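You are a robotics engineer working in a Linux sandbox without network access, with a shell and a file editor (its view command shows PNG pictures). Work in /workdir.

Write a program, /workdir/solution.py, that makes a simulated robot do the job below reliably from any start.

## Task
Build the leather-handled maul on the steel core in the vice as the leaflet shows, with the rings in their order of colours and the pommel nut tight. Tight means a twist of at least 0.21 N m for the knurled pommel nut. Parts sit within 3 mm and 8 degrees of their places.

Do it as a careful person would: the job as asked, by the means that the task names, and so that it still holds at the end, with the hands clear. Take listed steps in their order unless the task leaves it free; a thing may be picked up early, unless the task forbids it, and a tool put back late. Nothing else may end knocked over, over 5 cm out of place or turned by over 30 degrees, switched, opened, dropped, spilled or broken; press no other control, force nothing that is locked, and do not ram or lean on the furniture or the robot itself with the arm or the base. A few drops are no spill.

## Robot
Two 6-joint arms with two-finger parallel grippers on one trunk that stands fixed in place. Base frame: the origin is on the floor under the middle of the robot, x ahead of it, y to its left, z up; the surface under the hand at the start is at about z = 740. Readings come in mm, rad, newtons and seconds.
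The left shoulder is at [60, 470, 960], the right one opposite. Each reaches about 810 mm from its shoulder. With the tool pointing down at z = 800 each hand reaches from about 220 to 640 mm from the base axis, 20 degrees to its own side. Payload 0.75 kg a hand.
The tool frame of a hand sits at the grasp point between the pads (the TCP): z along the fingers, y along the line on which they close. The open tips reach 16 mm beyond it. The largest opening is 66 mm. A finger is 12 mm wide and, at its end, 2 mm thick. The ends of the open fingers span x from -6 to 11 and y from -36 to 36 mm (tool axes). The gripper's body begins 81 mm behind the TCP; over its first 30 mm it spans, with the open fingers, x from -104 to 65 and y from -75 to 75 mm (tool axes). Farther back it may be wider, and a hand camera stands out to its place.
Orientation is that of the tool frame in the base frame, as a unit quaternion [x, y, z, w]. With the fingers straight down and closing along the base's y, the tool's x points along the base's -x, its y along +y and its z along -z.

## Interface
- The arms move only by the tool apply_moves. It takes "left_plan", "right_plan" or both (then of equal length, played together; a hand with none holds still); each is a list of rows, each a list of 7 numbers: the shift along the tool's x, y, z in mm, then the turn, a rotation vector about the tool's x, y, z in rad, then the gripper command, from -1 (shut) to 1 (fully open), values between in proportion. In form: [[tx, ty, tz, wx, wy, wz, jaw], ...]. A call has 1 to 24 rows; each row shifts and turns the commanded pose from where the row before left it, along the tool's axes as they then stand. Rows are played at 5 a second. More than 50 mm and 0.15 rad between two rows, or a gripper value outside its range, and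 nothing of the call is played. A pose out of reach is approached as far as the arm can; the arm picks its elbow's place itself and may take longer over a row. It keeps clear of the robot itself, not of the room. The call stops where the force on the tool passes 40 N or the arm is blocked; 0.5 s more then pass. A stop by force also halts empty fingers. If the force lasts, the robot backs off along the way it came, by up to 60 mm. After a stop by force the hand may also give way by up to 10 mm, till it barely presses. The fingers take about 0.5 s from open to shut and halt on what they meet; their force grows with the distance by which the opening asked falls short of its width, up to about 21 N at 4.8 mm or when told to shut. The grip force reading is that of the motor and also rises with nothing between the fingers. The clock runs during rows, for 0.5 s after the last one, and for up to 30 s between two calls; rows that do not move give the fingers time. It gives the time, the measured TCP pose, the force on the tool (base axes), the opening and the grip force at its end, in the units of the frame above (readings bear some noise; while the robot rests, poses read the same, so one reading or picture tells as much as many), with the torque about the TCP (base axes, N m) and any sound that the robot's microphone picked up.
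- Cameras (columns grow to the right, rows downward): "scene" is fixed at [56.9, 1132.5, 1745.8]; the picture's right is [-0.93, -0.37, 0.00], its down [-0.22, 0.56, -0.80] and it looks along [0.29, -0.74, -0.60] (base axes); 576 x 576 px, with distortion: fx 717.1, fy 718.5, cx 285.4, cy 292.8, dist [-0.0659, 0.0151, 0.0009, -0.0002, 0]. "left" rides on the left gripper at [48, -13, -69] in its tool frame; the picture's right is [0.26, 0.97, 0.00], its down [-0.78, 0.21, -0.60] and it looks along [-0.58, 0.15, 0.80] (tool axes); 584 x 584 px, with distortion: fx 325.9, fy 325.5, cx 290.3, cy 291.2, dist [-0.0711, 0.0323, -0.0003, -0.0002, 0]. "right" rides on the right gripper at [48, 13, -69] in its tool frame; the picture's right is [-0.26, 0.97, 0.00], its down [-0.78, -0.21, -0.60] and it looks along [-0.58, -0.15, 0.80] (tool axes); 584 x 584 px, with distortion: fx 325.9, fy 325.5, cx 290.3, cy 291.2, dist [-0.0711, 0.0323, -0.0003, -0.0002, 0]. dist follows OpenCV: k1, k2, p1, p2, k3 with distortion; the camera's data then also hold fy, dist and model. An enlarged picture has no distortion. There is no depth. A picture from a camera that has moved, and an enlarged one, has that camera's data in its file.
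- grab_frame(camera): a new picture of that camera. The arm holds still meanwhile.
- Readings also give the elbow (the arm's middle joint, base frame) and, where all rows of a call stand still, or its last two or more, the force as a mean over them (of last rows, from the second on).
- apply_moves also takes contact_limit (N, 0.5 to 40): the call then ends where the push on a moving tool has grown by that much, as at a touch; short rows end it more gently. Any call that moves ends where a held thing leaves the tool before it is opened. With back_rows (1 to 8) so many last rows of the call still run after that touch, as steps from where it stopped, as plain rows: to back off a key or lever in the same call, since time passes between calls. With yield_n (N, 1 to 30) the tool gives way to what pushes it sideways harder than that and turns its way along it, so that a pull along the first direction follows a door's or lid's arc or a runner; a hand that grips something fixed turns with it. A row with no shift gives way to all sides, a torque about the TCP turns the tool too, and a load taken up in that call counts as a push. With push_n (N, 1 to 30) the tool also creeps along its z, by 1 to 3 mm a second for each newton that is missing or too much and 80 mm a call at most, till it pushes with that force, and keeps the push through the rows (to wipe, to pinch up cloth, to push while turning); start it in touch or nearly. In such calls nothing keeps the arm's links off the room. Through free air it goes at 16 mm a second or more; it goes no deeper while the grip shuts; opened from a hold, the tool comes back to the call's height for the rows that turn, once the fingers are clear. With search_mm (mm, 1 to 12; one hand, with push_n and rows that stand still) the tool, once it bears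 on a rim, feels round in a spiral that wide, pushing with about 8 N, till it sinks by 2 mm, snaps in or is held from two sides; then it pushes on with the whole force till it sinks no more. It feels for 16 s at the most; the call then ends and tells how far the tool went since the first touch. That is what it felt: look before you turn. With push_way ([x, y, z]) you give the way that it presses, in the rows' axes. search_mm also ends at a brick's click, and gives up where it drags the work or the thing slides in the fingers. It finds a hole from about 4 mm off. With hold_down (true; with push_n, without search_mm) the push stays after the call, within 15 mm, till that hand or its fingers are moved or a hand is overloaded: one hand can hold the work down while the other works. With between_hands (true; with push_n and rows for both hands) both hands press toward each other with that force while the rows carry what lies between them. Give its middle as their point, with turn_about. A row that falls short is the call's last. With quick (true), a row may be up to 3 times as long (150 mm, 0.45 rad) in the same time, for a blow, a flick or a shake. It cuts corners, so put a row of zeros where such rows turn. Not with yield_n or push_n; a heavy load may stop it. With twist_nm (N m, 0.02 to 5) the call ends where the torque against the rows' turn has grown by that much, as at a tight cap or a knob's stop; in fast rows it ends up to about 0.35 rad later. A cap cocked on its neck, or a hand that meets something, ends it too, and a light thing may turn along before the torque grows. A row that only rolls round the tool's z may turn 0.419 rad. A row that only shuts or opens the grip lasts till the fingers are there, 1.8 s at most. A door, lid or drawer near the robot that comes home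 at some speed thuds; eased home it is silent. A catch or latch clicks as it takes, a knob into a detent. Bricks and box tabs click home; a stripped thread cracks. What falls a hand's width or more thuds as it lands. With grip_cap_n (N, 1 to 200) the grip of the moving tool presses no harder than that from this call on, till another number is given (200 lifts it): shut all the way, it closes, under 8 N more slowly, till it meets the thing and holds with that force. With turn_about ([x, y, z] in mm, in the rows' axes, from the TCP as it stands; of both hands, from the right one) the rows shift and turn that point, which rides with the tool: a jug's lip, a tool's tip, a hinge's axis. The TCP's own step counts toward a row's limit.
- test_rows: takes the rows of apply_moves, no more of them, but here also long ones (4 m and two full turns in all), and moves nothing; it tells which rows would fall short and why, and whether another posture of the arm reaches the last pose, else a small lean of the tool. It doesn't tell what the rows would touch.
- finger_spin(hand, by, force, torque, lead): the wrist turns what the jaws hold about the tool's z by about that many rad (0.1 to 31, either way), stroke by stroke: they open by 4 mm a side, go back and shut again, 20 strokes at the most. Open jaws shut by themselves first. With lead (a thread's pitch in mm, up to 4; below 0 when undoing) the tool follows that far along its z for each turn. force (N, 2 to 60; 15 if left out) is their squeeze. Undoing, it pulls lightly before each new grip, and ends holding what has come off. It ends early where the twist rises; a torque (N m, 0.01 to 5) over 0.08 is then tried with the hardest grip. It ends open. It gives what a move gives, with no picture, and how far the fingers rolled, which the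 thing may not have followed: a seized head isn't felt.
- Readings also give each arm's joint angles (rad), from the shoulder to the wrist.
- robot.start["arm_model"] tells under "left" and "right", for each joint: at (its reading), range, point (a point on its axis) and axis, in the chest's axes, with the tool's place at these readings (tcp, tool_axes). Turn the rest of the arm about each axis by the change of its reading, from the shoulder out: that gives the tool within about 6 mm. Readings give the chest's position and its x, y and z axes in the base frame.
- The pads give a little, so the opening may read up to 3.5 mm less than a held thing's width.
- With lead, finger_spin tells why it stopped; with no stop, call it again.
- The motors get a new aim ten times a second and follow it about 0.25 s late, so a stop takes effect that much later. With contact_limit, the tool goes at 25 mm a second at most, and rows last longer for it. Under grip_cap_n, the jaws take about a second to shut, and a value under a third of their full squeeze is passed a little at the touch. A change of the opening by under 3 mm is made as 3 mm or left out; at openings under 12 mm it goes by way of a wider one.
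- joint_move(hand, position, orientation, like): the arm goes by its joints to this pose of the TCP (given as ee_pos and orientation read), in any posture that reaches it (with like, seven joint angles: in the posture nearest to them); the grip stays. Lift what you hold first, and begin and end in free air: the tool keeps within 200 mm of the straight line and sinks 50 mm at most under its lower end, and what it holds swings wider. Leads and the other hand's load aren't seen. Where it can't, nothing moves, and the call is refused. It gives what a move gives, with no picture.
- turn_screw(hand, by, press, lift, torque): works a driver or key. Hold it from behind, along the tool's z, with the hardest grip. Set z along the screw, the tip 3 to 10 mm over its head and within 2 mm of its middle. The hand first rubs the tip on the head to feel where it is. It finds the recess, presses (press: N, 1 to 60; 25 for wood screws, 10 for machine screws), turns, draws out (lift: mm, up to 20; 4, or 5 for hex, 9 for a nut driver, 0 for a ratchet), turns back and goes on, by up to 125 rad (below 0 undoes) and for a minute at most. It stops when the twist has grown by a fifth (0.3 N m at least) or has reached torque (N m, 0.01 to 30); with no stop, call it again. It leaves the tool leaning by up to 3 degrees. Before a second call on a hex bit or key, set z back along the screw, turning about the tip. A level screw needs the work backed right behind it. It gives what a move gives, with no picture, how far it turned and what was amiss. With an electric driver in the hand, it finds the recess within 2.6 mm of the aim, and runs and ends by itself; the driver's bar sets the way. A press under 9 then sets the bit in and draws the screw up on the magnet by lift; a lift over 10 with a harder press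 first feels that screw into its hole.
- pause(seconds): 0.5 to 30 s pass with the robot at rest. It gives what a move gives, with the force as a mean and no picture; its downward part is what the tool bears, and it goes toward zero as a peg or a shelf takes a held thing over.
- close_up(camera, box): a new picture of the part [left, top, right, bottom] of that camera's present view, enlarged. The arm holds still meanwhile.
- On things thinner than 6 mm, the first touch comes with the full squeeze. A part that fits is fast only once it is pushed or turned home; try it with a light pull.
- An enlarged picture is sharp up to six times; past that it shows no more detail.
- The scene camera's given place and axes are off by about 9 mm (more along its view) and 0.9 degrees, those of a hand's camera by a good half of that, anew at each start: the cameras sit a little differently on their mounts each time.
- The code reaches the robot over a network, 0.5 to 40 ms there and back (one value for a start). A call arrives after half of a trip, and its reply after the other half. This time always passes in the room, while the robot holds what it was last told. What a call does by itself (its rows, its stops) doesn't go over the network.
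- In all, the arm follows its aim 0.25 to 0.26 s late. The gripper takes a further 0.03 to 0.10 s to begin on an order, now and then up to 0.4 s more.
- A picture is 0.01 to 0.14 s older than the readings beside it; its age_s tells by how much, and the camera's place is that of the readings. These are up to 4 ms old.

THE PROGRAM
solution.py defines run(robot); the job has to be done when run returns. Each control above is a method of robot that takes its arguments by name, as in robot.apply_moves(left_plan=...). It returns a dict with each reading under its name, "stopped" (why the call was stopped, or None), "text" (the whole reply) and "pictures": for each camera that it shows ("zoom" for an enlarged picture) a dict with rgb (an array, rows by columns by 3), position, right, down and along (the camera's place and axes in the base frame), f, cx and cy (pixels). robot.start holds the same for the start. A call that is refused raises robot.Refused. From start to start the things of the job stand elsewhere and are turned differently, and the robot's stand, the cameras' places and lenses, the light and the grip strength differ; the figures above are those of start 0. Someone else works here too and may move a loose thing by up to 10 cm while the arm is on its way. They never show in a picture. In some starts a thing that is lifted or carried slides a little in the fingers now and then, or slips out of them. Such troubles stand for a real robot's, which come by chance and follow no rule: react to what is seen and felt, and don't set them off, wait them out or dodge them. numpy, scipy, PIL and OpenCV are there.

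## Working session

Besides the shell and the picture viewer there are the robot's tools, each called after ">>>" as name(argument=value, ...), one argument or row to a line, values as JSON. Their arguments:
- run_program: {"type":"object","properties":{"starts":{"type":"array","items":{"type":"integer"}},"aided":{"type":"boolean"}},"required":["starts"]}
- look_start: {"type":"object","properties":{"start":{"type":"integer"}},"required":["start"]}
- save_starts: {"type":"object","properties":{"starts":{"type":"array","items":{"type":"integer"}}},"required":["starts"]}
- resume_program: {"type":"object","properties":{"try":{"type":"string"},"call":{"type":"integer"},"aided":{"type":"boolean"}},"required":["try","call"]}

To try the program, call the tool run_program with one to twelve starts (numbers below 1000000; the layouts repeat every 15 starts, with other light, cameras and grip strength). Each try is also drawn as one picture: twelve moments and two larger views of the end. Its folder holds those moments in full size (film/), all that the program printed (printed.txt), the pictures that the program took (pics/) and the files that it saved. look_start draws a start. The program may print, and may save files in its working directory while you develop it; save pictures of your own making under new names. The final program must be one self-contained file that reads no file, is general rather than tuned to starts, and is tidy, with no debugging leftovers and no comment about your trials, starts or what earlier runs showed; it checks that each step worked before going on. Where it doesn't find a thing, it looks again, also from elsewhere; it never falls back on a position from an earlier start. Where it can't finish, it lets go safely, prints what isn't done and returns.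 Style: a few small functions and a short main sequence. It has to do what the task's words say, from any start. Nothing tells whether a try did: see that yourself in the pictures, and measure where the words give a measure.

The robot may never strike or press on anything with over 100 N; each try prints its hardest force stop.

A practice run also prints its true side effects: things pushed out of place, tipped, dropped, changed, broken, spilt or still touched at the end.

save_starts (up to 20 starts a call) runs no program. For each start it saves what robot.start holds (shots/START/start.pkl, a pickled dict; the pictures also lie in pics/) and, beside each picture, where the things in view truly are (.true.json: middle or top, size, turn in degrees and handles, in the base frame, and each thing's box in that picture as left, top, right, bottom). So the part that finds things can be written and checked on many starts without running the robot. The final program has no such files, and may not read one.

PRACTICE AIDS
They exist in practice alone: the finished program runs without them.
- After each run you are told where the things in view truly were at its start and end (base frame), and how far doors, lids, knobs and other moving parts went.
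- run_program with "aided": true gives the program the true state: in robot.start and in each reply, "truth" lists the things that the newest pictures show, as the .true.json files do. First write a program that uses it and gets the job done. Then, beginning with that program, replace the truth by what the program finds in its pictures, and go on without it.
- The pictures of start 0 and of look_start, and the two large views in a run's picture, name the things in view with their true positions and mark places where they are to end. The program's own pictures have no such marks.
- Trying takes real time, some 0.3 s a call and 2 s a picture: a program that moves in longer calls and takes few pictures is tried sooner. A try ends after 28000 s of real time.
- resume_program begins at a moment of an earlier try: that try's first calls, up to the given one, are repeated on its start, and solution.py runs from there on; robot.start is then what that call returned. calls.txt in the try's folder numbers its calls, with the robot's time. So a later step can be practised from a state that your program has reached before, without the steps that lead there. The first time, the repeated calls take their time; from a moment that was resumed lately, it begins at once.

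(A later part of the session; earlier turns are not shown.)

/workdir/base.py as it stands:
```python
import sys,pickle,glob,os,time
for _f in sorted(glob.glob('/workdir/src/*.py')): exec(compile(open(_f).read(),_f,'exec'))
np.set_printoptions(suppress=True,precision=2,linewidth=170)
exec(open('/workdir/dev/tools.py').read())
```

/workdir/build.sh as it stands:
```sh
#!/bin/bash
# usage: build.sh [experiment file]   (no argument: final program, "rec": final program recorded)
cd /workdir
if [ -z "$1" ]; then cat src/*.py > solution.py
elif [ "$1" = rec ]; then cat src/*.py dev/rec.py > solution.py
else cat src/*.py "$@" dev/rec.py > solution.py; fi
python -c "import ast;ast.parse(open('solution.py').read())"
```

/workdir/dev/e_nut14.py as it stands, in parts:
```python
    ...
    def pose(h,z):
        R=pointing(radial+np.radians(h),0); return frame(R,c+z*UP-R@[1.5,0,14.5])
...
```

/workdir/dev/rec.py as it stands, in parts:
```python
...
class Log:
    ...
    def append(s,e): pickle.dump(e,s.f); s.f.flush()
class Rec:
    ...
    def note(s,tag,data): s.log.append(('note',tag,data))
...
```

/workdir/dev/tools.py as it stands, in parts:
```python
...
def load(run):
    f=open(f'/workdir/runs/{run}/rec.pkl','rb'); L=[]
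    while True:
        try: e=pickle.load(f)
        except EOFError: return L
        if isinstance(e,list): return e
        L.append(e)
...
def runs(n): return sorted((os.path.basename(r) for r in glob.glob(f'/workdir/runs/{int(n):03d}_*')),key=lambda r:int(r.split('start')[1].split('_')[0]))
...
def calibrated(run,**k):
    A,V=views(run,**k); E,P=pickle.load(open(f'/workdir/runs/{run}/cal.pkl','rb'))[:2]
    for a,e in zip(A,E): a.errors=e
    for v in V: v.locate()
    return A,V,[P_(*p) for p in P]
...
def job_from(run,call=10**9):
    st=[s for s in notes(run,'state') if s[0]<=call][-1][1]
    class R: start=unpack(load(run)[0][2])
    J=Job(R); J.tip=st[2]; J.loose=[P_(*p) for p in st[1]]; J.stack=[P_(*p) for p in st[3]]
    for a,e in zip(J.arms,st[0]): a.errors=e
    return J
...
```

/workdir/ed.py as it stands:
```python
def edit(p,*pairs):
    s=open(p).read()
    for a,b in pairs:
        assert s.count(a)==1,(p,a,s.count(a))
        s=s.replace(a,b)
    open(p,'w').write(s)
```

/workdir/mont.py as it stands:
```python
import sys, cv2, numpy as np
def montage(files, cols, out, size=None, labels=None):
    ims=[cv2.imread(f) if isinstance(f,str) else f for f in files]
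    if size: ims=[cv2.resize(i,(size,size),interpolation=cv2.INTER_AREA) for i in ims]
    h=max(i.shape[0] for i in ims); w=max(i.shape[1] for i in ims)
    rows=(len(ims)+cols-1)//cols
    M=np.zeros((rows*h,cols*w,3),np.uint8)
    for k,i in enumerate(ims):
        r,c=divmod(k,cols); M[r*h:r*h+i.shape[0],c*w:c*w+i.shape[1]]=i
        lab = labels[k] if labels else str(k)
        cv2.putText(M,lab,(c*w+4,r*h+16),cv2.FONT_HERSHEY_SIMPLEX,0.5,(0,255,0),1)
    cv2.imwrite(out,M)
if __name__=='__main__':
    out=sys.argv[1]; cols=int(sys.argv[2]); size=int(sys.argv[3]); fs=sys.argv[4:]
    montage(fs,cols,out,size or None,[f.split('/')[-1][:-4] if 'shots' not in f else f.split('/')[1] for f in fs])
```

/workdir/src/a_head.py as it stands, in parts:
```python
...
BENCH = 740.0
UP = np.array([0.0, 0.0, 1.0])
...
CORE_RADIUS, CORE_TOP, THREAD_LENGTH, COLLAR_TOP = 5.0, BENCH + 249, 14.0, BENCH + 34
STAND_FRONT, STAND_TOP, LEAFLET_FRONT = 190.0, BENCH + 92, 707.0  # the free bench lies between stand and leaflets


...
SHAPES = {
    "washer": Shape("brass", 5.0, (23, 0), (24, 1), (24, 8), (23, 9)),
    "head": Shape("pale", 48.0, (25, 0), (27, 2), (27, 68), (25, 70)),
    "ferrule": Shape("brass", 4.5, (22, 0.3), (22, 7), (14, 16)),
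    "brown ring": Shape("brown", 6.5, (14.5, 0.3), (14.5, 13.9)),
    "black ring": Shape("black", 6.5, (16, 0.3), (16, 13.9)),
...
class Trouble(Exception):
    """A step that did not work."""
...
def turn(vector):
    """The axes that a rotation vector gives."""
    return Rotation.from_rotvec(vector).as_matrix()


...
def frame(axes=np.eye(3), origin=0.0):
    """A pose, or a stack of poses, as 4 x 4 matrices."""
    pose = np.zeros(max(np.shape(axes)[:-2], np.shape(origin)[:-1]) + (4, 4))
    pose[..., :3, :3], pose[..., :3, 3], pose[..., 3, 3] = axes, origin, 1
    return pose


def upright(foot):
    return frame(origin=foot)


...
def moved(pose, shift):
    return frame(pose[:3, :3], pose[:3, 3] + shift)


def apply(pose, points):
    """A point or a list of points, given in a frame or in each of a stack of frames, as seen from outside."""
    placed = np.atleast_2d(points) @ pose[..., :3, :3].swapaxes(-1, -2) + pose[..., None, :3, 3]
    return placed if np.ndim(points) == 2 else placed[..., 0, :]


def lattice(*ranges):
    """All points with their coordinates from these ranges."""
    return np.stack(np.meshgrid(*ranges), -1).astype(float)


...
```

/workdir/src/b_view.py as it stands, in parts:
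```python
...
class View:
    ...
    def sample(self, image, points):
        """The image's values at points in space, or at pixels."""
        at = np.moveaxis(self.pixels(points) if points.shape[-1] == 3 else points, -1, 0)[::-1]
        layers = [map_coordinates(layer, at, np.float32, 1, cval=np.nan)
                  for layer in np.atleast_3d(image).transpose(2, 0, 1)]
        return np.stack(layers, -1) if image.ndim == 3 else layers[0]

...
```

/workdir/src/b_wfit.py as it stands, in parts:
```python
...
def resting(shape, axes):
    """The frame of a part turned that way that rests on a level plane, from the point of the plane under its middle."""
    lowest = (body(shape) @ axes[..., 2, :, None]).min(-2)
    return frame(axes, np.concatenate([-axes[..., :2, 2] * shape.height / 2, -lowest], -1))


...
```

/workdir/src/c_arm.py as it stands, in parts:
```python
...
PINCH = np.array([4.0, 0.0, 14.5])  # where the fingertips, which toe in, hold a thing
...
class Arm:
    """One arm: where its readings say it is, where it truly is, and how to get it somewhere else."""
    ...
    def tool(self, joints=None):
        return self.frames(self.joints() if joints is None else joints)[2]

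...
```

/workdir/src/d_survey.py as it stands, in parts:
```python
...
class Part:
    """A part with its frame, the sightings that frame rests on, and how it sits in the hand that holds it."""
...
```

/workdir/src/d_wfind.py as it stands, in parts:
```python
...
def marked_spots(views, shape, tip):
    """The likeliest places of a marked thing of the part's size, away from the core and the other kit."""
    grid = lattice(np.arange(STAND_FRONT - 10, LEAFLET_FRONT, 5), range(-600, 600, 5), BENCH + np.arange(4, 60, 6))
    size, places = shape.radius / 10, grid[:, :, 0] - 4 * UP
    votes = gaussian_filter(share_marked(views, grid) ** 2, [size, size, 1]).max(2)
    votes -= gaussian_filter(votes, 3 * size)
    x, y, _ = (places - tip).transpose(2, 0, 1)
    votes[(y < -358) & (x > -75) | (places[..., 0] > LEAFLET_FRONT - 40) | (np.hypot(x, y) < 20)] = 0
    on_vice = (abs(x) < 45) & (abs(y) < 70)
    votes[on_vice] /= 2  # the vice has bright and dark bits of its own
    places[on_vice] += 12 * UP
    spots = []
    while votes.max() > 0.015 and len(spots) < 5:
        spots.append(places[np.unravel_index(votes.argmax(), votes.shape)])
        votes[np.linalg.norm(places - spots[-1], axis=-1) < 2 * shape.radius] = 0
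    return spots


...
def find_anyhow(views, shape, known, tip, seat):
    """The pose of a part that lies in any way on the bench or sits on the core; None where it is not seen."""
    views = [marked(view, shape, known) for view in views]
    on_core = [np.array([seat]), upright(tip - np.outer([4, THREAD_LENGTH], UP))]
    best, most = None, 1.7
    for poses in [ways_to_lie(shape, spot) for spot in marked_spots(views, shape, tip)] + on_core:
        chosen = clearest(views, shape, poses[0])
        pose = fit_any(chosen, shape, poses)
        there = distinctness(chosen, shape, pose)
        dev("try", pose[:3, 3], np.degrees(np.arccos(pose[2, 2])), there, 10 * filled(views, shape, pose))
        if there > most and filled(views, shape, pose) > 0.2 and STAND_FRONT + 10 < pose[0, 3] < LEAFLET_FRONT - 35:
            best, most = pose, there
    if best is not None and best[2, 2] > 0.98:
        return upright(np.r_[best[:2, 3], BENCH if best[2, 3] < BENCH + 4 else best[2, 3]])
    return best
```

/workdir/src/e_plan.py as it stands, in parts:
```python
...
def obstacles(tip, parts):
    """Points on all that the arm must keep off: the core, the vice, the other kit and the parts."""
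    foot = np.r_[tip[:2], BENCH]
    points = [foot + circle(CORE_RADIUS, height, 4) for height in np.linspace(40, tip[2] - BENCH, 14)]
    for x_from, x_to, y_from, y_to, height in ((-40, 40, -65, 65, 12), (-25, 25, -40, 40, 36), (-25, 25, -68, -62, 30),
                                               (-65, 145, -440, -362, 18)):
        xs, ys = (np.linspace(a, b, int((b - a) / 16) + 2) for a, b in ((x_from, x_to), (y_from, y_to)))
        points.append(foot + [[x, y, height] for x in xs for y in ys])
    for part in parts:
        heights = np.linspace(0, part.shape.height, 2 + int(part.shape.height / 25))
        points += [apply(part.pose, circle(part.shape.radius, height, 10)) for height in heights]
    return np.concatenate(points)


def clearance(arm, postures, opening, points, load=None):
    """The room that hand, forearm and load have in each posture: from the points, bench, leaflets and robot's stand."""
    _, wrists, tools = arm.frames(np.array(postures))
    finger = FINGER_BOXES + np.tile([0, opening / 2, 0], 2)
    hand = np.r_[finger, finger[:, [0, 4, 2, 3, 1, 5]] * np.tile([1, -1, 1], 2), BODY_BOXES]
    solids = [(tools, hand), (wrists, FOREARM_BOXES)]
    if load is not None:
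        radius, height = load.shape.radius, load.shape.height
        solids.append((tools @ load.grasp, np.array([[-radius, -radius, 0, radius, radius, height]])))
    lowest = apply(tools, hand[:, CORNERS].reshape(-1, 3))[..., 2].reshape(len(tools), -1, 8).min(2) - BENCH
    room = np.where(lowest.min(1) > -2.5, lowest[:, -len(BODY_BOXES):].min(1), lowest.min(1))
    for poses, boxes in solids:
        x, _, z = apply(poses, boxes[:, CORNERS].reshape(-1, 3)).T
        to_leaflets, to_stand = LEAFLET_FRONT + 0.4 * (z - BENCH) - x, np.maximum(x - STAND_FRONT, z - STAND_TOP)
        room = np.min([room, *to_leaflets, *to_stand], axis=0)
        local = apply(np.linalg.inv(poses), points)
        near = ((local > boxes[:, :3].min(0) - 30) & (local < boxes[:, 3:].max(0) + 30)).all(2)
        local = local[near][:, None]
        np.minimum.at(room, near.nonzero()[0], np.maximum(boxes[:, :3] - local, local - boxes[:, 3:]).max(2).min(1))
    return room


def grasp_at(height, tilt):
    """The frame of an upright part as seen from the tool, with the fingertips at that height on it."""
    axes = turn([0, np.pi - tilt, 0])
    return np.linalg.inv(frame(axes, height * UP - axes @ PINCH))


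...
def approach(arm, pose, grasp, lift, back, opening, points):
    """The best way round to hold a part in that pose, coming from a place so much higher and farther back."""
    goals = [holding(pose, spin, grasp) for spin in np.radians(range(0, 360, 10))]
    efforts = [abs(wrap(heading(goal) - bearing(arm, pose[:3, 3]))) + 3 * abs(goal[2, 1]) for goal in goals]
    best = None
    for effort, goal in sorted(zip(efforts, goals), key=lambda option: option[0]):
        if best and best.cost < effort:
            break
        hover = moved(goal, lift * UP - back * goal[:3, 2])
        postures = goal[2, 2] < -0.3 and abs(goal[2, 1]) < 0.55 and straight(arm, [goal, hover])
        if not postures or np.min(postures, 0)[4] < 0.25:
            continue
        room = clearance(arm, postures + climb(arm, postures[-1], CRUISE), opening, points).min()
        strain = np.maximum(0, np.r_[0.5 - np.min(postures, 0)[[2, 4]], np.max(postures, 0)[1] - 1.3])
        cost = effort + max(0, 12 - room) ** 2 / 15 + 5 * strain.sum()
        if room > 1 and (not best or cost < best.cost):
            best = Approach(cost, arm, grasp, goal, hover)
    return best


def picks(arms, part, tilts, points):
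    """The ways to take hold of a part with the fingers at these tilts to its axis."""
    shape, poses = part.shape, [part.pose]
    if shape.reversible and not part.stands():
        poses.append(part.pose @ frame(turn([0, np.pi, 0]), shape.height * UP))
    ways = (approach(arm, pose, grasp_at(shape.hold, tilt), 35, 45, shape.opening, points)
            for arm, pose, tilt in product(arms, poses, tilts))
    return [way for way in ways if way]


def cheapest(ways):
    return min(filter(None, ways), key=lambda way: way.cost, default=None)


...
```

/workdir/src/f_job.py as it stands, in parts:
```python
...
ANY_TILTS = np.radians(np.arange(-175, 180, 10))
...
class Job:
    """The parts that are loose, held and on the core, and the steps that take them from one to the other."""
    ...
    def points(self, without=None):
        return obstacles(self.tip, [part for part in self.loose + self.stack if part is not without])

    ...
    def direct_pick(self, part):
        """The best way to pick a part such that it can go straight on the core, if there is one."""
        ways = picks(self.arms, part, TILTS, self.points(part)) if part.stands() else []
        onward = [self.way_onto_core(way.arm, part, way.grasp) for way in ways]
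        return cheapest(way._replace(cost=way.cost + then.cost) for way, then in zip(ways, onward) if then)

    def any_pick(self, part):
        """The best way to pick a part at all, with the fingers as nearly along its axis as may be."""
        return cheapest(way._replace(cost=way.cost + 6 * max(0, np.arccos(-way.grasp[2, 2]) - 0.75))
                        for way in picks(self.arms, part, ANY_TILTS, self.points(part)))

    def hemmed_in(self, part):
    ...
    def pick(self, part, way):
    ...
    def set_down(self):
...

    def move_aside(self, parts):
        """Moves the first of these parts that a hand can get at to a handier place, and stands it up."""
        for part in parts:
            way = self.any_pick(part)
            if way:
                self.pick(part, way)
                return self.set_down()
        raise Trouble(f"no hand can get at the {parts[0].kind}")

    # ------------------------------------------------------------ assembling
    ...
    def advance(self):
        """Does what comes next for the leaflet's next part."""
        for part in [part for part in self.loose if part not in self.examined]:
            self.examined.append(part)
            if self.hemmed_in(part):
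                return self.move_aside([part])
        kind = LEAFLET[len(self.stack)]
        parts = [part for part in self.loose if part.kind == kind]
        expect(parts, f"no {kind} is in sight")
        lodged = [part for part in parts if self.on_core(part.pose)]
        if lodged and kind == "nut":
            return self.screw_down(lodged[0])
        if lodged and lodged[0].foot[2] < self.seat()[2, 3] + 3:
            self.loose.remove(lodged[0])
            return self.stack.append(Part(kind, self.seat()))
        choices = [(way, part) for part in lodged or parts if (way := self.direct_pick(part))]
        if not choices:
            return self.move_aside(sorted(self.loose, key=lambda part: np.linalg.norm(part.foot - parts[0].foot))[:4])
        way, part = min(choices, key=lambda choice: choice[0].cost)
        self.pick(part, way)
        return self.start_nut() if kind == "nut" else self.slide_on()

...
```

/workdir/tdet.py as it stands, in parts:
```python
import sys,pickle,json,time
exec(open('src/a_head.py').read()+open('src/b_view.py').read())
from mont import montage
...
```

View /workdir/v/m.png

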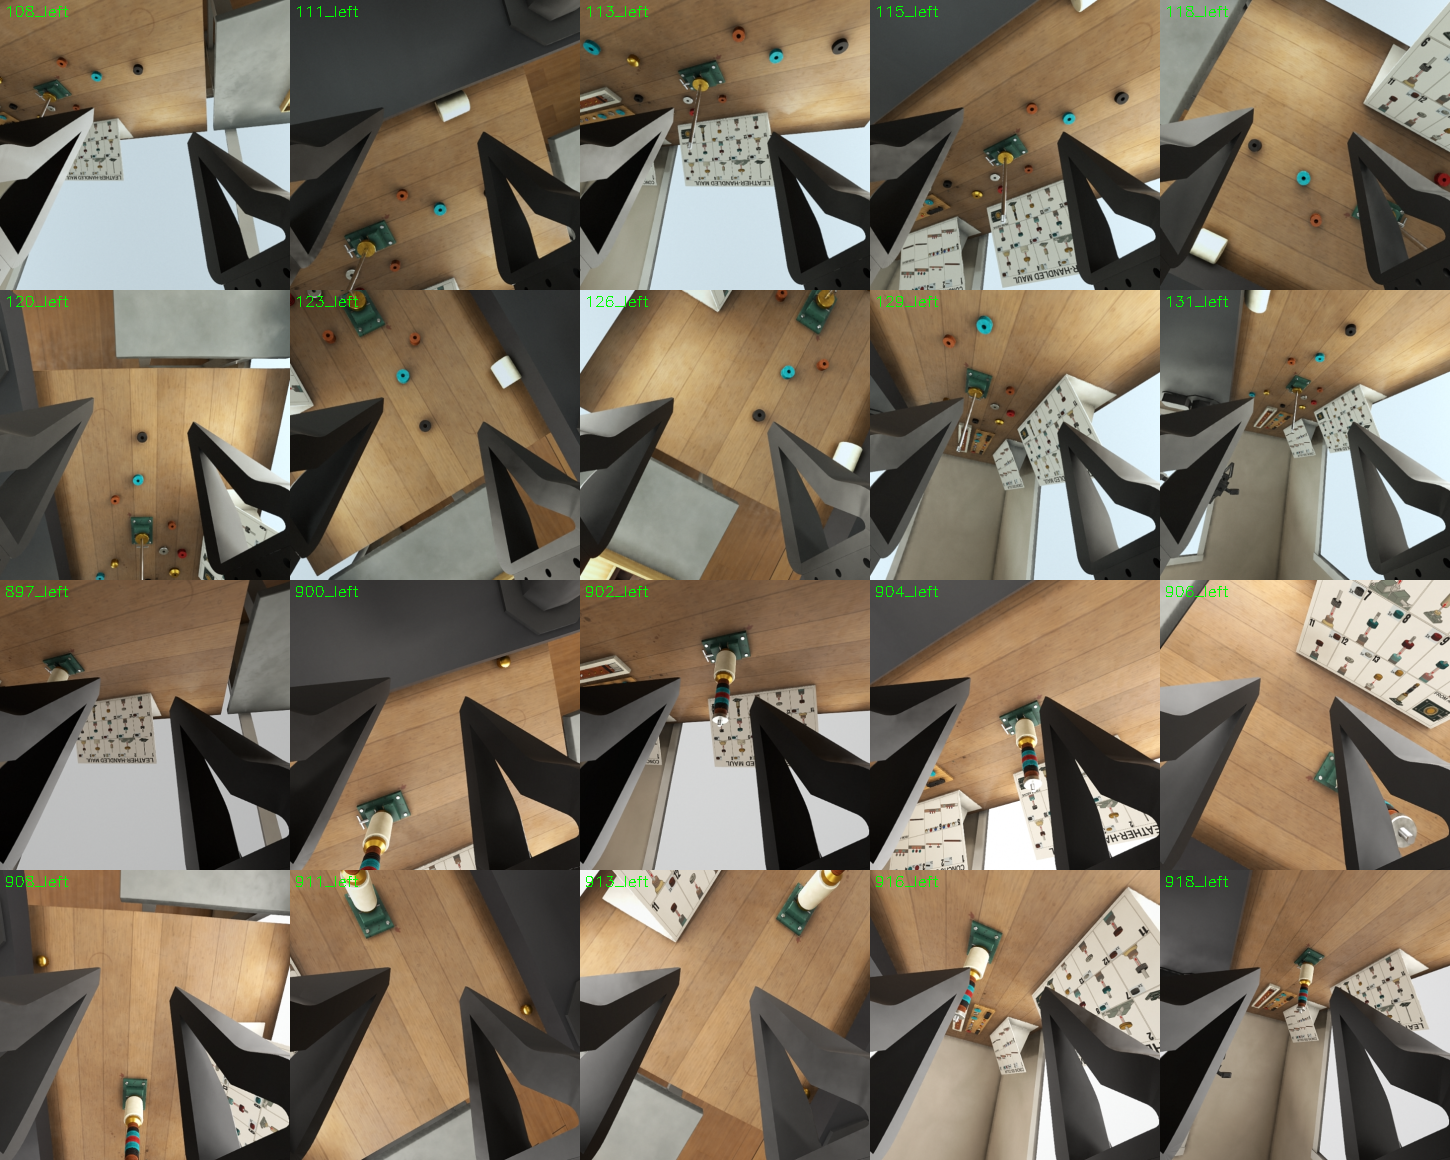

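```bash
cd /workdir && cat dev/tools.py && ls runs | tail -32 | tr '\n' ' '; cat src/d_wfind.py | grep -n dev; grep -n "dev(" src/*.py
```

```text
from mont import montage
from cores import things
class R0: start=pickle.load(open('/workdir/shots/0/start.pkl','rb'))
def unpack(r):
    r=dict(r); r['pictures']={k:{**p,'rgb':cv2.imdecode(p['rgb'],1)} for k,p in r['pictures'].items()}; return r
def load(run):
    f=open(f'/workdir/runs/{run}/rec.pkl','rb'); L=[]
    while True:
        try: e=pickle.load(f)
        except EOFError: return L
        if isinstance(e,list): return e
        L.append(e)
def P_(k,p): return Part(k,p if np.ndim(p)==2 else upright(p))
def runs(n): return sorted((os.path.basename(r) for r in glob.glob(f'/workdir/runs/{int(n):03d}_*')),key=lambda r:int(r.split('start')[1].split('_')[0]))
def notes(run,tag=None): return [e[2] if tag else e[1:] for e in load(run) if e[0]=='note' and tag in(None,e[1])]
def views(run,first=0,last=10**9):
    L=[e for e in load(run) if e[0]!='note']
    class R:
        start=unpack(L[0][2])
        def grab_frame(**k): return unpack(cur)
        close_up=grab_frame
    arms={s:Arm(R,s) for s in('left','right')}; V=[]
    for i,(n,k,cur) in enumerate(L):
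        if 'clock' in cur:
            for a in arms.values(): a.reply=cur
        if n in('grab_frame','close_up') and k['camera']!='scene' and first<=i<=last:
            v=arms[k['camera']].look(k.get('box')); v.call=i; v.truth=cur.get('truth'); v.reply=arms[k['camera']].reply; V.append(v)
    return list(arms.values()),V
def calibrated(run,**k):
    A,V=views(run,**k); E,P=pickle.load(open(f'/workdir/runs/{run}/cal.pkl','rb'))[:2]
    for a,e in zip(A,E): a.errors=e
    for v in V: v.locate()
    return A,V,[P_(*p) for p in P]
def kind(t):
    n=t['name']; s=int(t['size'][0])
    if 'handle' in n: return {29:'brown',32:'black',34:'teal',35:'red'}[s]+' ring'
    return {'washer':'washer','head':'head','ferrule':'ferrule','ring':'butt ring','nut':'nut'}.get(n.split()[-1])
def align(P,Q):
    a,b=P.mean(0),Q.mean(0); z=((P-a)@[1,1j]).conj()@((Q-b)@[1,1j]); r=z/abs(z)
    f=lambda X:(lambda w:np.c_[w.real,w.imag]+b)(((np.atleast_2d(X)-a)@[1,1j])*r)
    return f,np.degrees(np.angle(r)),b-a
def bgr(v): return np.ascontiguousarray(v.rgb[...,::-1].astype(np.uint8))
def crop(v,P,half,size=200,pts=None):
    u=v.pixels(P); k=size/(2*half); M=np.array([[k,0,size/2-k*u[0]],[0,k,size/2-k*u[1]]]); im=cv2.warpAffine(bgr(v),M,(size,size),flags=cv2.INTER_CUBIC if k>1 else cv2.INTER_LINEAR)
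    if pts is not None:
        for w in (v.pixels(pts)-u)*k+size/2: cv2.circle(im,(int(w[0]*16),int(w[1]*16)),10,(0,255,0),-1,cv2.LINE_AA,4)
    return im
def trace(run,side,first=0,last=10**9):
    L=[e for e in load(run) if e[0]!='note']
    class R: start=unpack(L[0][2])
    a=Arm(R,side); c0=a.joints()+lead(a.joints(),0); T=chain(c0)[2]; q0=a.joints()
    for i,(n,k,r) in enumerate(L):
        if n=='apply_moves' and side+'_plan' in k:
            for row in k[side+'_plan']: T=T@frame(turn(row[3:6]),row[:3])
            a.reply=r; q=a.joints(); c=solve(T)
            if r['stopped']: T=a.read_pose()
            if first<=i<=last: print(i,len(k[side+'_plan']),'dc',((c-c0)*1e3).round().astype(int),'dq',((q-q0)*1e3).round().astype(int),'lag',((c-q)*1e3).round().astype(int),'F',a.read('ft_force').round())
            c0,q0=c,q
    print(q)
def job_from(run,call=10**9):
    st=[s for s in notes(run,'state') if s[0]<=call][-1][1]
    class R: start=unpack(load(run)[0][2])
    J=Job(R); J.tip=st[2]; J.loose=[P_(*p) for p in st[1]]; J.stack=[P_(*p) for p in st[3]]
    for a,e in zip(J.arms,st[0]): a.errors=e
    return J
def dev(*a): pass
def culprit(arm,postures,opening,points):
    _,wr,tl=arm.frames(np.array(postures)); finger=FINGER_BOXES+np.tile([0,opening/2,0],2); best=(99,)
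    for name,poses,boxes in(('finger',tl,np.r_[finger,finger[:,[0,4,2,3,1,5]]*np.tile([1,-1,1],2)]),('body',tl,BODY_BOXES),('fore',wr,FOREARM_BOXES)):
        l=apply(np.linalg.inv(poses),points)[:,:,None]; d=np.maximum(boxes[:,:3]-l,l-boxes[:,3:]).max(3); i=np.unravel_index(d.argmin(),d.shape)
        best=min(best,(round(d.min()),name,int(i[2]),int(i[0]),points[i[1]].round().tolist()))
    return best
046_start102 046_start103 046_start104 046_start106 046_start111 047_start120 047_start122 047_start123 047_start124 047_start125 047_start127 048_start128 048_start129 048_start130 048_start131 048_start133 048_start134 049_start200 049_start201 049_start202 049_start203 049_start204 050_start205 050_start206 050_start207 050_start208 050_start209 051_start210 051_start211 051_start212 051_start213 051_start214 88:        dev("try", pose[:3, 3], np.degrees(np.arccos(pose[2, 2])), there, 10 * filled(views, shape, pose))
src/d_survey.py:84:    dev("cal", len(parts), len(misses), np.median(misses), np.percentile(misses, 90))
src/d_survey.py:119:    dev("core", tip, fit / np.median(score(tip + circle(9, 0, 12))))
src/d_wfind.py:88:        dev("try", pose[:3, 3], np.degrees(np.arccos(pose[2, 2])), there, 10 * filled(views, shape, pose))
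src/e_plan.py:102:            dev("route", room.min())
src/f_job.py:49:        dev("missing", list(missing.elements()))
src/f_job.py:53:            dev("found", kind, pose)
src/f_job.py:66:        dev("sight", part.kind, pose[:2, 3] - part.foot[:2], there, 1.0)
src/f_job.py:89:        dev("grasp", change[:3, 3], np.degrees(change[0, 2]), 0)
src/f_job.py:96:        dev("seat", pose[:3, 3] - self.seat()[:3, 3], there)
src/f_job.py:188:        dev("pick", arm.side[0], np.degrees(np.arctan2(-way.grasp[0, 2], -way.grasp[2, 2])), part.grasp[:3, 3] - way.grasp[:3, 3], arm.read("finger_gap") - 2 * part.shape.radius)
src/f_job.py:213:        dev("put", np.degrees(np.arccos(pose[2, 2])), pose[:3, 3], gap)
src/f_job.py:255:        dev("at", part.in_hand()[:3, 3] - self.tip)
src/f_job.py:257:        dev("in", part.in_hand()[:3, 3] - self.tip)
src/f_job.py:264:                dev("more", self.depth())
src/f_job.py:276:                    dev("short", part.in_hand()[2, 3] - self.seat()[2, 3])
src/f_job.py:278:                dev("end", part.in_hand()[2, 3] - self.seat()[2, 3], "")
src/f_job.py:290:            dev("pull", arm.tool()[2, 3] - start, arm.read("ft_force"))
src/f_job.py:325:        dev("turn", wrap(before - heading(arm.tool())), not free, nut.foot[2])
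src/f_job.py:341:        dev("tight", twist, friction, arm.read("grip_force"))
src/f_job.py:403:                dev("trouble")
```

```bash
cd /workdir && cat > tstand.py <<'E'
from base import *
rows=[]
for r in runs(48)+runs(47)[:4]:
    A,V,P=calibrated(r,last=62); out=[]
    for v in V[:20]:
        if v.origin[0]<215: continue
        g=lattice(np.arange(130,260,.5),np.arange(-450,451,10),BENCH)[:,:,0]
        s=v.sample(v.rgb.astype(np.float32),g); w=np.log((s[...,0]+4)/(s[...,2]+4))
        for y,row in zip(g[:,0,1],w):
            if np.isfinite(row).all() and row[:20].mean()<0.2 and row[-60:].min()>0.45:
                i=np.nonzero(row<0.35)[0].max(); out.append((y,130+i/2))
    out=np.array(out); print(r,len(out),[round(float(np.median(out[abs(out[:,0]-y)<100,1])),1) for y in(-350,-150,0,150,350)],np.percentile(out[:,1],[10,90]),flush=True)
E
python tstand.py 2>&1 | grep -v Warn
```

```text
048_start128 331 [160.5, 154.0, 155.5, 150.5, 153.2] [147.5 172. ]
048_start129 297 [153.5, 149.5, 151.5, 152.5, 156.5] [147.  173.1]
048_start130 408 [149.8, 148.0, 151.5, 148.5, 152.5] [143. 168.]
048_start131 261 [165.0, 148.2, 149.0, 149.5, 154.0] [142.5 172.5]
048_start133 191 [158.0, 145.8, 164.0, 161.5, 147.8] [144.  186.5]
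048_start134 46 [158.0, 158.0, 156.5, 156.0, 153.0] [150. 159.]
047_start120 317 [162.8, 155.0, 156.5, 149.5, 148.8] [144.5 174.7]
047_start122 381 [155.5, 156.5, 159.5, 160.0, 161.0] [151.5 178.5]
047_start123 214 [162.5, 156.2, 160.0, 160.5, 159.0] [153.  181.3]
047_start124 289 [163.0, 156.0, 158.8, 155.5, 153.0] [148.5 175.5]
```

```bash
cd /workdir && python mont.py v/m.png 3 480 runs/051_start214/pics/{111,123,120}_left.png runs/051_start213/pics/{900,908,911}_left.png
```

```text
(no output)
```

View /workdir/v/m.png

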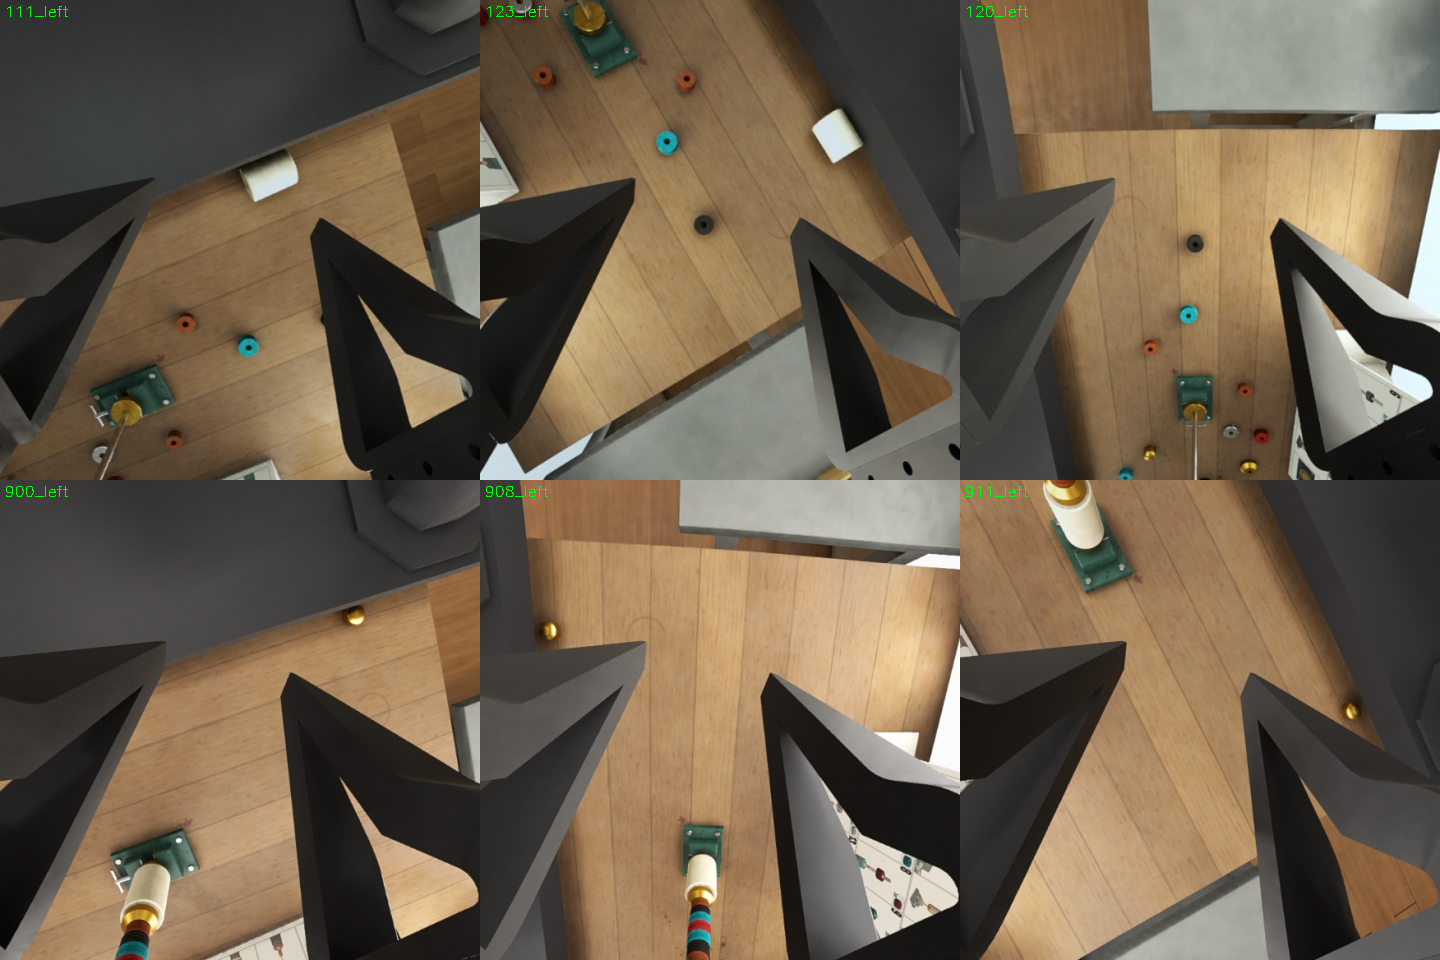

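```bash
cd /workdir && cat > tstand.py <<'E'
from base import *
for r in runs(48)[:3]+runs(47)[:2]:
    A,V,P=calibrated(r,last=62); res=[]
    for v in V[:20]:
        out=[]
        g=lattice(np.arange(110,300,.5),np.arange(-450,451,10),BENCH)[:,:,0]
        s=v.sample(v.rgb.astype(np.float32),g); w=np.log((s[...,0]+4)/(s[...,2]+4))
        for y,row in zip(g[:,0,1],w):
            if np.isfinite(row).all() and row[:20].mean()<0.2 and row[-60:].min()>0.45:
                i=np.nonzero(row<0.35)[0].max(); out.append(110+i/2)
        if len(out)>8: res.append((round(v.origin[0]),round(v.origin[2]-740),float(np.median(out))))
    print(r,sorted(res),flush=True)
E
python tstand.py 2>&1 | grep -v Warn
```

```text
048_start128 [(185, 430, 176.5), (198, 415, 174.5), (207, 425, 176.5), (208, 409, 172.0), (208, 444, 174.0), (220, 436, 171.5), (468, 489, 160.5), (470, 469, 156.25), (488, 374, 147.5), (496, 367, 147.5), (503, 429, 150.5), (505, 447, 153.5), (512, 400, 147.5), (564, 404, 208.5), (566, 419, 207.5)]
048_start129 [(191, 425, 174.5), (194, 424, 174.5), (209, 420, 171.5), (209, 421, 174.5), (213, 440, 172.5), (214, 443, 171.5), (470, 481, 156.0), (471, 487, 156.5), (500, 433, 150.0), (504, 411, 150.0), (504, 440, 152.0), (508, 414, 148.0), (557, 410, 145.5)]
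048_start130 [(184, 425, 171.0), (190, 419, 170.5), (202, 424, 170.0), (210, 418, 169.0), (210, 436, 168.5), (217, 433, 167.5), (467, 485, 153.0), (471, 474, 152.0), (487, 365, 143.0), (493, 364, 143.5), (493, 436, 148.0), (495, 438, 148.5), (510, 420, 146.0), (514, 400, 144.0), (560, 413, 143.0), (562, 413, 141.5)]
047_start120 [(181, 422, 173.75), (197, 417, 175.5), (202, 417, 180.0), (208, 440, 175.0), (213, 414, 169.0), (216, 440, 169.0), (463, 476, 160.0), (472, 486, 153.5), (493, 370, 137.75), (502, 431, 148.5), (506, 438, 153.0), (510, 406, 145.25), (560, 405, 145.5)]
047_start122 [(197, 417, 177.0), (199, 405, 179.0), (211, 404, 175.0), (212, 408, 179.0), (216, 431, 177.25), (227, 440, 174.0), (466, 468, 161.5), (482, 473, 158.0), (490, 357, 153.5), (499, 432, 155.5), (504, 418, 152.5), (509, 411, 155.0), (569, 398, 181.0)]
```

```bash
cd /workdir && cat > tdrops.py <<'E'
from base import *
for n in range(30,49):
  for r in runs(n):
    if not os.path.exists(f'runs/{r}/rec.pkl'): continue
    L=load(r); i=0; out=[]
    for j,e in enumerate(L):
        if e[0]=='note': continue
        i+=1
        if e[0]=='apply_moves' and e[2]['stopped'] and 'left the tool' in str(e[2]['stopped']):
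            s='left' if 'left_plan' in e[1] else 'right'; p=np.array(e[2][s+'_ee_pos'])
            f=[x[2] for x in L[j:] if x[0]=='note' and x[1]=='found'][:1]
            if f and f[0][2] is not None:
                q=f[0][2]; print(r,f[0][1],p.round(),q[:3,3].round(),'tilt %.0f'%np.degrees(np.arccos(np.clip(q[2,2],-1,1))),'d %.0f'%np.linalg.norm(q[:2,3]-p[:2]),flush=True)
            else: print(r,p.round(),f and f[0][1:],flush=True)
E
timeout 550 python tdrops.py 2>&1 | grep -v Warn
```

```text
031_start4 [ 479. -145. 1010.] []
032_start0 [290. 132. 763.] []
035_start4 [ 557. -149. 1064.] []
035_start5 [ 299. -138. 1050.] []
035_start5 [468. 151. 981.] []
035_start5 [ 465. -262. 1057.] []
036_start10 [376. -72. 967.] []
036_start10 [ 364. -131. 1050.] []
039_start0 butt ring [367.  51. 822.] [383.  70. 740.] tilt 0 d 25
039_start5 butt ring [ 436. -170.  953.] [ 386. -222.  740.] tilt 0 d 72
040_start14 head [ 553. -123. 1094.] [574. -83. 740.] tilt 0 d 46
041_start3 nut [558.  54. 836.] [539.  28. 740.] tilt 0 d 32
041_start9 red ring [ 416.  -28. 1053.] [389. -64. 740.] tilt 0 d 45
042_start23 teal ring [ 542.  374. 1061.] [633. 325. 740.] tilt 0 d 104
042_start28 brown ring [ 415.  270. 1013.] [415. 270. 740.] tilt 0 d 0
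042_start28 black ring [ 328. -188. 1060.] [ 285. -218.  740.] tilt 0 d 53
042_start28 butt ring [ 516. -326.  782.] [ 506. -328.  740.] tilt 0 d 10
045_start22 ferrule [ 396.  -14. 1065.] [396.  -5. 740.] tilt 0 d 10
045_start22 nut [ 565. -198.  909.] [ 524. -177.  763.] tilt 180 d 45
046_start111 teal ring [450.  -7. 888.] [464. 148. 740.] tilt 0 d 156
047_start120 washer [288. 163. 815.] [300. 144. 740.] tilt 0 d 22
047_start120 ferrule [ 526.   10. 1043.] [554. -19. 740.] tilt 0 d 40
047_start120 nut [ 468.  120. 1045.] [463. 128. 985.] tilt 0 d 10
047_start122 brown ring [ 456.  165. 1050.] [465. 147. 754.] tilt 89 d 21
048_start128 red ring [ 433.  150. 1063.] [402. 184. 740.] tilt 0 d 46
048_start129 brown ring [ 405. -102.  979.] [ 371. -113.  740.] tilt 0 d 36
048_start129 black ring [ 601.  -53. 1028.] [607. -53. 740.] tilt 0 d 6
048_start134 head [ 571. -126. 1081.] [605. -10. 768.] tilt 91 d 121
```

```bash
cd /workdir && cp -r src old/src_051 && python - <<'E'
from ed import edit
edit('src/a_head.py',
("STAND_FRONT, STAND_TOP, LEAFLET_FRONT = 190.0, BENCH + 92, 707.0  # the free bench lies between stand and leaflets\n",
 "STAND_FRONT, STAND_BOTTOM, STAND_TOP = 178.0, BENCH + 30, BENCH + 92  # the robot's stand juts out over the bench\nLEAFLET_FRONT = 707.0\n"))
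edit('src/e_plan.py',
('''    """Points on all that the arm must keep off: the core, the vice, the other kit and the parts."""''',
 '''    """Points on all that the arm must keep off: the core, the stand's edges, the vice, the other kit and the parts."""'''),
("np.linspace(40, tip[2] - BENCH, 14)]\n",
 "np.linspace(40, tip[2] - BENCH, 14)]\n    points.append(lattice(STAND_FRONT, range(-600, 601, 12), [STAND_BOTTOM, STAND_TOP]).reshape(-1, 3))\n"),
("        to_leaflets, to_stand = LEAFLET_FRONT + 0.4 * (z - BENCH) - x, np.maximum(x - STAND_FRONT, z - STAND_TOP)\n        room = np.min([room, *to_leaflets, *to_stand], axis=0)\n",
 "        to_stand = np.max([x - STAND_FRONT, z - STAND_TOP, STAND_BOTTOM - z], axis=0)\n        room = np.min([room, *to_stand, *(LEAFLET_FRONT + 0.4 * (z - BENCH) - x)], axis=0)\n"),
('''def grasp_at(height, tilt):
    """The frame of an upright part as seen from the tool, with the fingertips at that height on it."""
    axes = turn([0, np.pi - tilt, 0])
    return np.linalg.inv(frame(axes, height * UP - axes @ PINCH))''',
'''def grasp_at(height, tilt, short=0.0):
    """The frame of an upright part as seen from the tool, with the fingertips that high and that short of its axis."""
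    axes = turn([0, np.pi - tilt, 0])
    return np.linalg.inv(frame(axes, [-short * np.sign(tilt), 0, height] - axes @ PINCH))'''),
("abs(goal[2, 1]) < 0.55","abs(goal[2, 1]) < 0.83"),
("def picks(arms, part, tilts, points):","def picks(arms, part, tilts, points, short=0.0):"),
("grasp_at(shape.hold, tilt), 35","grasp_at(shape.hold, tilt, short), 35"))
edit('src/f_job.py',
('''        """The best way to pick a part at all, with the fingers as nearly along its axis as may be."""
        return cheapest(way._replace(cost=way.cost + 6 * max(0, np.arccos(-way.grasp[2, 2]) - 0.75))
                        for way in picks(self.arms, part, ANY_TILTS, self.points(part)))
''','''        """The best way to pick a part at all, with the fingers as nearly along its axis and as deep as may be."""
        return cheapest(way._replace(cost=way.cost + 6 * max(0, np.arccos(-way.grasp[2, 2]) - 0.75) + short / 2)
                        for short in (0, part.shape.radius / 4)
                        for way in picks(self.arms, part, ANY_TILTS, self.points(part), short))
'''),
('''    def move_aside(self, parts):
        """Moves the first of these parts that a hand can get at to a handier place, and stands it up."""
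        for part in parts:
            way = self.any_pick(part)
            if way:
                self.pick(part, way)
                return self.set_down()
        raise Trouble(f"no hand can get at the {parts[0].kind}")
''','''    def move_aside(self, wanted):
        """Stands that part, or else one that is in its way, in a handier place."""
        def distance(part):
            return np.linalg.norm(part.foot - wanted.foot)

        for part in sorted(self.loose, key=distance):
            way = distance(part) < 130 and self.any_pick(part)
            if way:
                self.pick(part, way)
                return self.set_down()
        self.loose.remove(wanted)
        raise Trouble(f"no hand can get at the {wanted.kind}")
'''),
("return self.move_aside([part])","return self.move_aside(part)"),
("return self.move_aside(sorted(self.loose, key=lambda part: np.linalg.norm(part.foot - parts[0].foot))[:4])","return self.move_aside(parts[0])"))
edit('src/d_wfind.py',
("np.arange(STAND_FRONT - 10, LEAFLET_FRONT, 5)","np.arange(STAND_FRONT - 28, LEAFLET_FRONT, 5)"),
("STAND_FRONT + 10 < pose[0, 3] < LEAFLET_FRONT - 35","STAND_FRONT - 20 < pose[0, 3] < LEAFLET_FRONT - 35"))
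E
cat > tedge.py <<'E'
from base import *
J=job_from('048_start128',10**9); J.stack=J.stack[:1]; J.loose=[]
def show(name,p):
    t=time.time(); w=J.any_pick(p); d=J.direct_pick(p)
    print(name,'direct' if d else '',w and '%s cost %.1f tilt %.0f short %.0f z %s close %.2f'%(w.arm.side,w.cost,np.degrees(np.arctan2(-w.grasp[0,2],-w.grasp[2,2])),np.linalg.norm(apply(np.linalg.inv(w.grasp),PINCH)[:2]),w.goal[:3,2].round(2),w.goal[2,1]),'%.0fs'%(time.time()-t),flush=True)
for y in(0,120,219,330,450):
    sh=SHAPES['head']; show(f'head {y}',Part('head',moved(resting(sh,turn([np.pi/2,0,0])@turn([0,0,y])),[203.5,y,BENCH])))
for x,y in((189,395),(189,0),(189,200),(175,200),(165,200),(175,400)):
    show(f'nut {x} {y}',Part('nut',upright(np.array([x,y,BENCH]))))
for y in(0,120,219,330):
    sh=SHAPES['head']; show(f'head far {y}',Part('head',moved(resting(sh,turn([np.pi/2,0,0])@turn([0,0,y])),[685,y,BENCH])))
E
python tedge.py 2>&1 | grep -v Warn
```

```text
head 0  right cost 14.6 tilt -75 short 7 z [-0.74  0.26 -0.62] close 0.77 3s
head 120  None 3s
head 219  left cost 13.6 tilt -85 short 7 z [-0.79 -0.09 -0.61] close -0.79 3s
head 330  left cost 13.8 tilt -85 short 7 z [-0.79 -0.09 -0.61] close -0.79 2s
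head 450  left cost 17.5 tilt -85 short 7 z [-0.73 -0.09 -0.68] close -0.73 2s
nut 189 395  left cost 1.2 tilt -45 short 0 z [-0.71  0.   -0.71] close 0.00 1s
nut 189 0 direct left cost 2.0 tilt -45 short 0 z [-0.71  0.   -0.71] close 0.00 3s
nut 189 200 direct left cost 1.8 tilt -45 short 0 z [-0.71  0.   -0.71] close 0.00 2s
nut 175 200  left cost 7.9 tilt -45 short 4 z [-0.71  0.   -0.71] close 0.00 2s
nut 165 200  None 2s
nut 175 400  left cost 7.3 tilt -45 short 4 z [-0.71  0.   -0.71] close 0.00 1s
head far 0  None 0s
head far 120  left cost 6.7 tilt -45 short 7 z [ 0.41 -0.71 -0.58] close 0.58 1s
head far 219  left cost 6.2 tilt -55 short 0 z [ 0.5  -0.57 -0.65] close 0.61 1s
head far 330  left cost 6.4 tilt -55 short 0 z [ 0.5  -0.57 -0.65] close 0.61 1s
```

```bash
cd /workdir && python - <<'E' 2>&1 | grep -v Warn
from base import *
out=[]
for n in(45,46,47,48):
    for r in runs(n):
        st=pickle.load(open(f'runs/{r}/cal.pkl','rb')); out.append(st[2])
out=np.array(out); print(np.sort(out[:,0]-465).round(1))
E
```

```text
[-4.9 -4.4 -3.9 -3.2 -2.3 -2.1 -1.3 -1.2 -0.7 -0.5 -0.5 -0.4 -0.4 -0.2  0.1  0.5  2.2  2.3  2.9  3.   3.   3.2  3.5  3.7]
```

```bash
cd /workdir && python - <<'E'
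from ed import edit
edit('src/a_head.py',("STAND_TOP = 178.0,","STAND_TOP = 173.0,"))
edit('src/f_job.py',("for short in (0, part.shape.radius / 4)","for short in (0, 0.3 * part.shape.radius)"))
edit('src/d_wfind.py',("STAND_FRONT - 28,","STAND_FRONT - 25,"),("STAND_FRONT - 20 <","STAND_FRONT - 15 <"))
E
python tedge.py 2>&1 | grep -v Warn
cat > dev/e_slip.py <<'E'
import sys
_send,_travel,_build=Arm.send,Job.travel,Job.build
SAB={'n':0,'plan':None}
def travel(self,arm,posture):
    if SAB['plan'] is None:
        SAB['rng']=rng=np.random.default_rng(int(abs(arm.robot.start['left_ee_pos'][0]*10)))
        SAB['plan']=Counter({k:int(rng.random()<0.4) for k in SHAPES}); SAB['plan'].update({'head':4,'nut':3})
    if sys._getframe(1).f_code.co_name=='set_on_tip' and SAB['plan'][self.held.kind]>0 and np.linalg.norm(arm.tool()[:2,3]-self.tip[:2])>40:
        SAB['plan'][self.held.kind]-=1; SAB['n']+=1; arm.sab=self.held.kind
    _travel(self,arm,posture)
def send(self,rows,**o):
    kind=getattr(self,'sab',None)
    if not kind: return _send(self,rows,**o)
    self.sab=None; k=int(SAB['rng'].integers(1,max(2,len(rows)-6)))
    if k>20: _send(self,rows[:k-10]); rows=rows[k-10:]; k=10
    plan=[[*map(float,row),-1 if i<k else 1.0] for i,row in enumerate(rows[:k+3])]
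    self.reply=dict(self.robot.apply_moves(**{self.side+'_plan':plan})); self.jaw=1.0
    REC.note('sab',(REC.n,kind,self.tool()[:3,3])); self.reply['stopped']='drop'; return False
def build(self):
    while True:
        n=SAB['n']; _build(self)
        if len(self.stack)==12 or SAB['n']==n: break
def screw_down(self,nut): self.loose.remove(nut); self.stack.append(nut)
Arm.send,Job.travel,Job.build,Job.screw_down=send,travel,build,screw_down
import builtins
def print(s):
    if 'drop' not in s: builtins.print(s.replace('Trouble: ','')[:60])
E
./build.sh rec
```

```text
head 0  left cost 9.8 tilt -65 short 8 z [-0.69 -0.42 -0.58] close -0.77 3s
head 120  left cost 11.3 tilt -85 short 8 z [-0.81 -0.09 -0.58] close -0.81 3s
head 219  left cost 10.4 tilt -75 short 8 z [-0.76 -0.26 -0.59] close -0.79 3s
head 330  left cost 10.6 tilt -75 short 8 z [-0.77 -0.26 -0.59] close -0.79 2s
head 450  left cost 11.7 tilt -65 short 8 z [-0.66 -0.42 -0.62] close -0.73 2s
nut 189 395  left cost 0.5 tilt -35 short 0 z [-0.57  0.   -0.82] close 0.00 1s
nut 189 0 direct left cost 1.3 tilt -35 short 0 z [-0.57  0.   -0.82] close 0.00 3s
nut 189 200 direct left cost 1.1 tilt -35 short 0 z [-0.57  0.   -0.82] close 0.00 2s
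nut 175 200  left cost 5.1 tilt -45 short 0 z [-0.71  0.   -0.71] close 0.00 2s
nut 165 200  None 2s
nut 175 400  left cost 4.5 tilt -45 short 0 z [-0.71  0.   -0.71] close 0.00 1s
head far 0  None 0s
head far 120  left cost 7.1 tilt -55 short 0 z [ 0.48 -0.57 -0.67] close 0.58 1s
head far 219  left cost 6.2 tilt -55 short 0 z [ 0.5  -0.57 -0.65] close 0.61 1s
head far 330  left cost 6.4 tilt -55 short 0 z [ 0.5  -0.57 -0.65] close 0.61 1s
```

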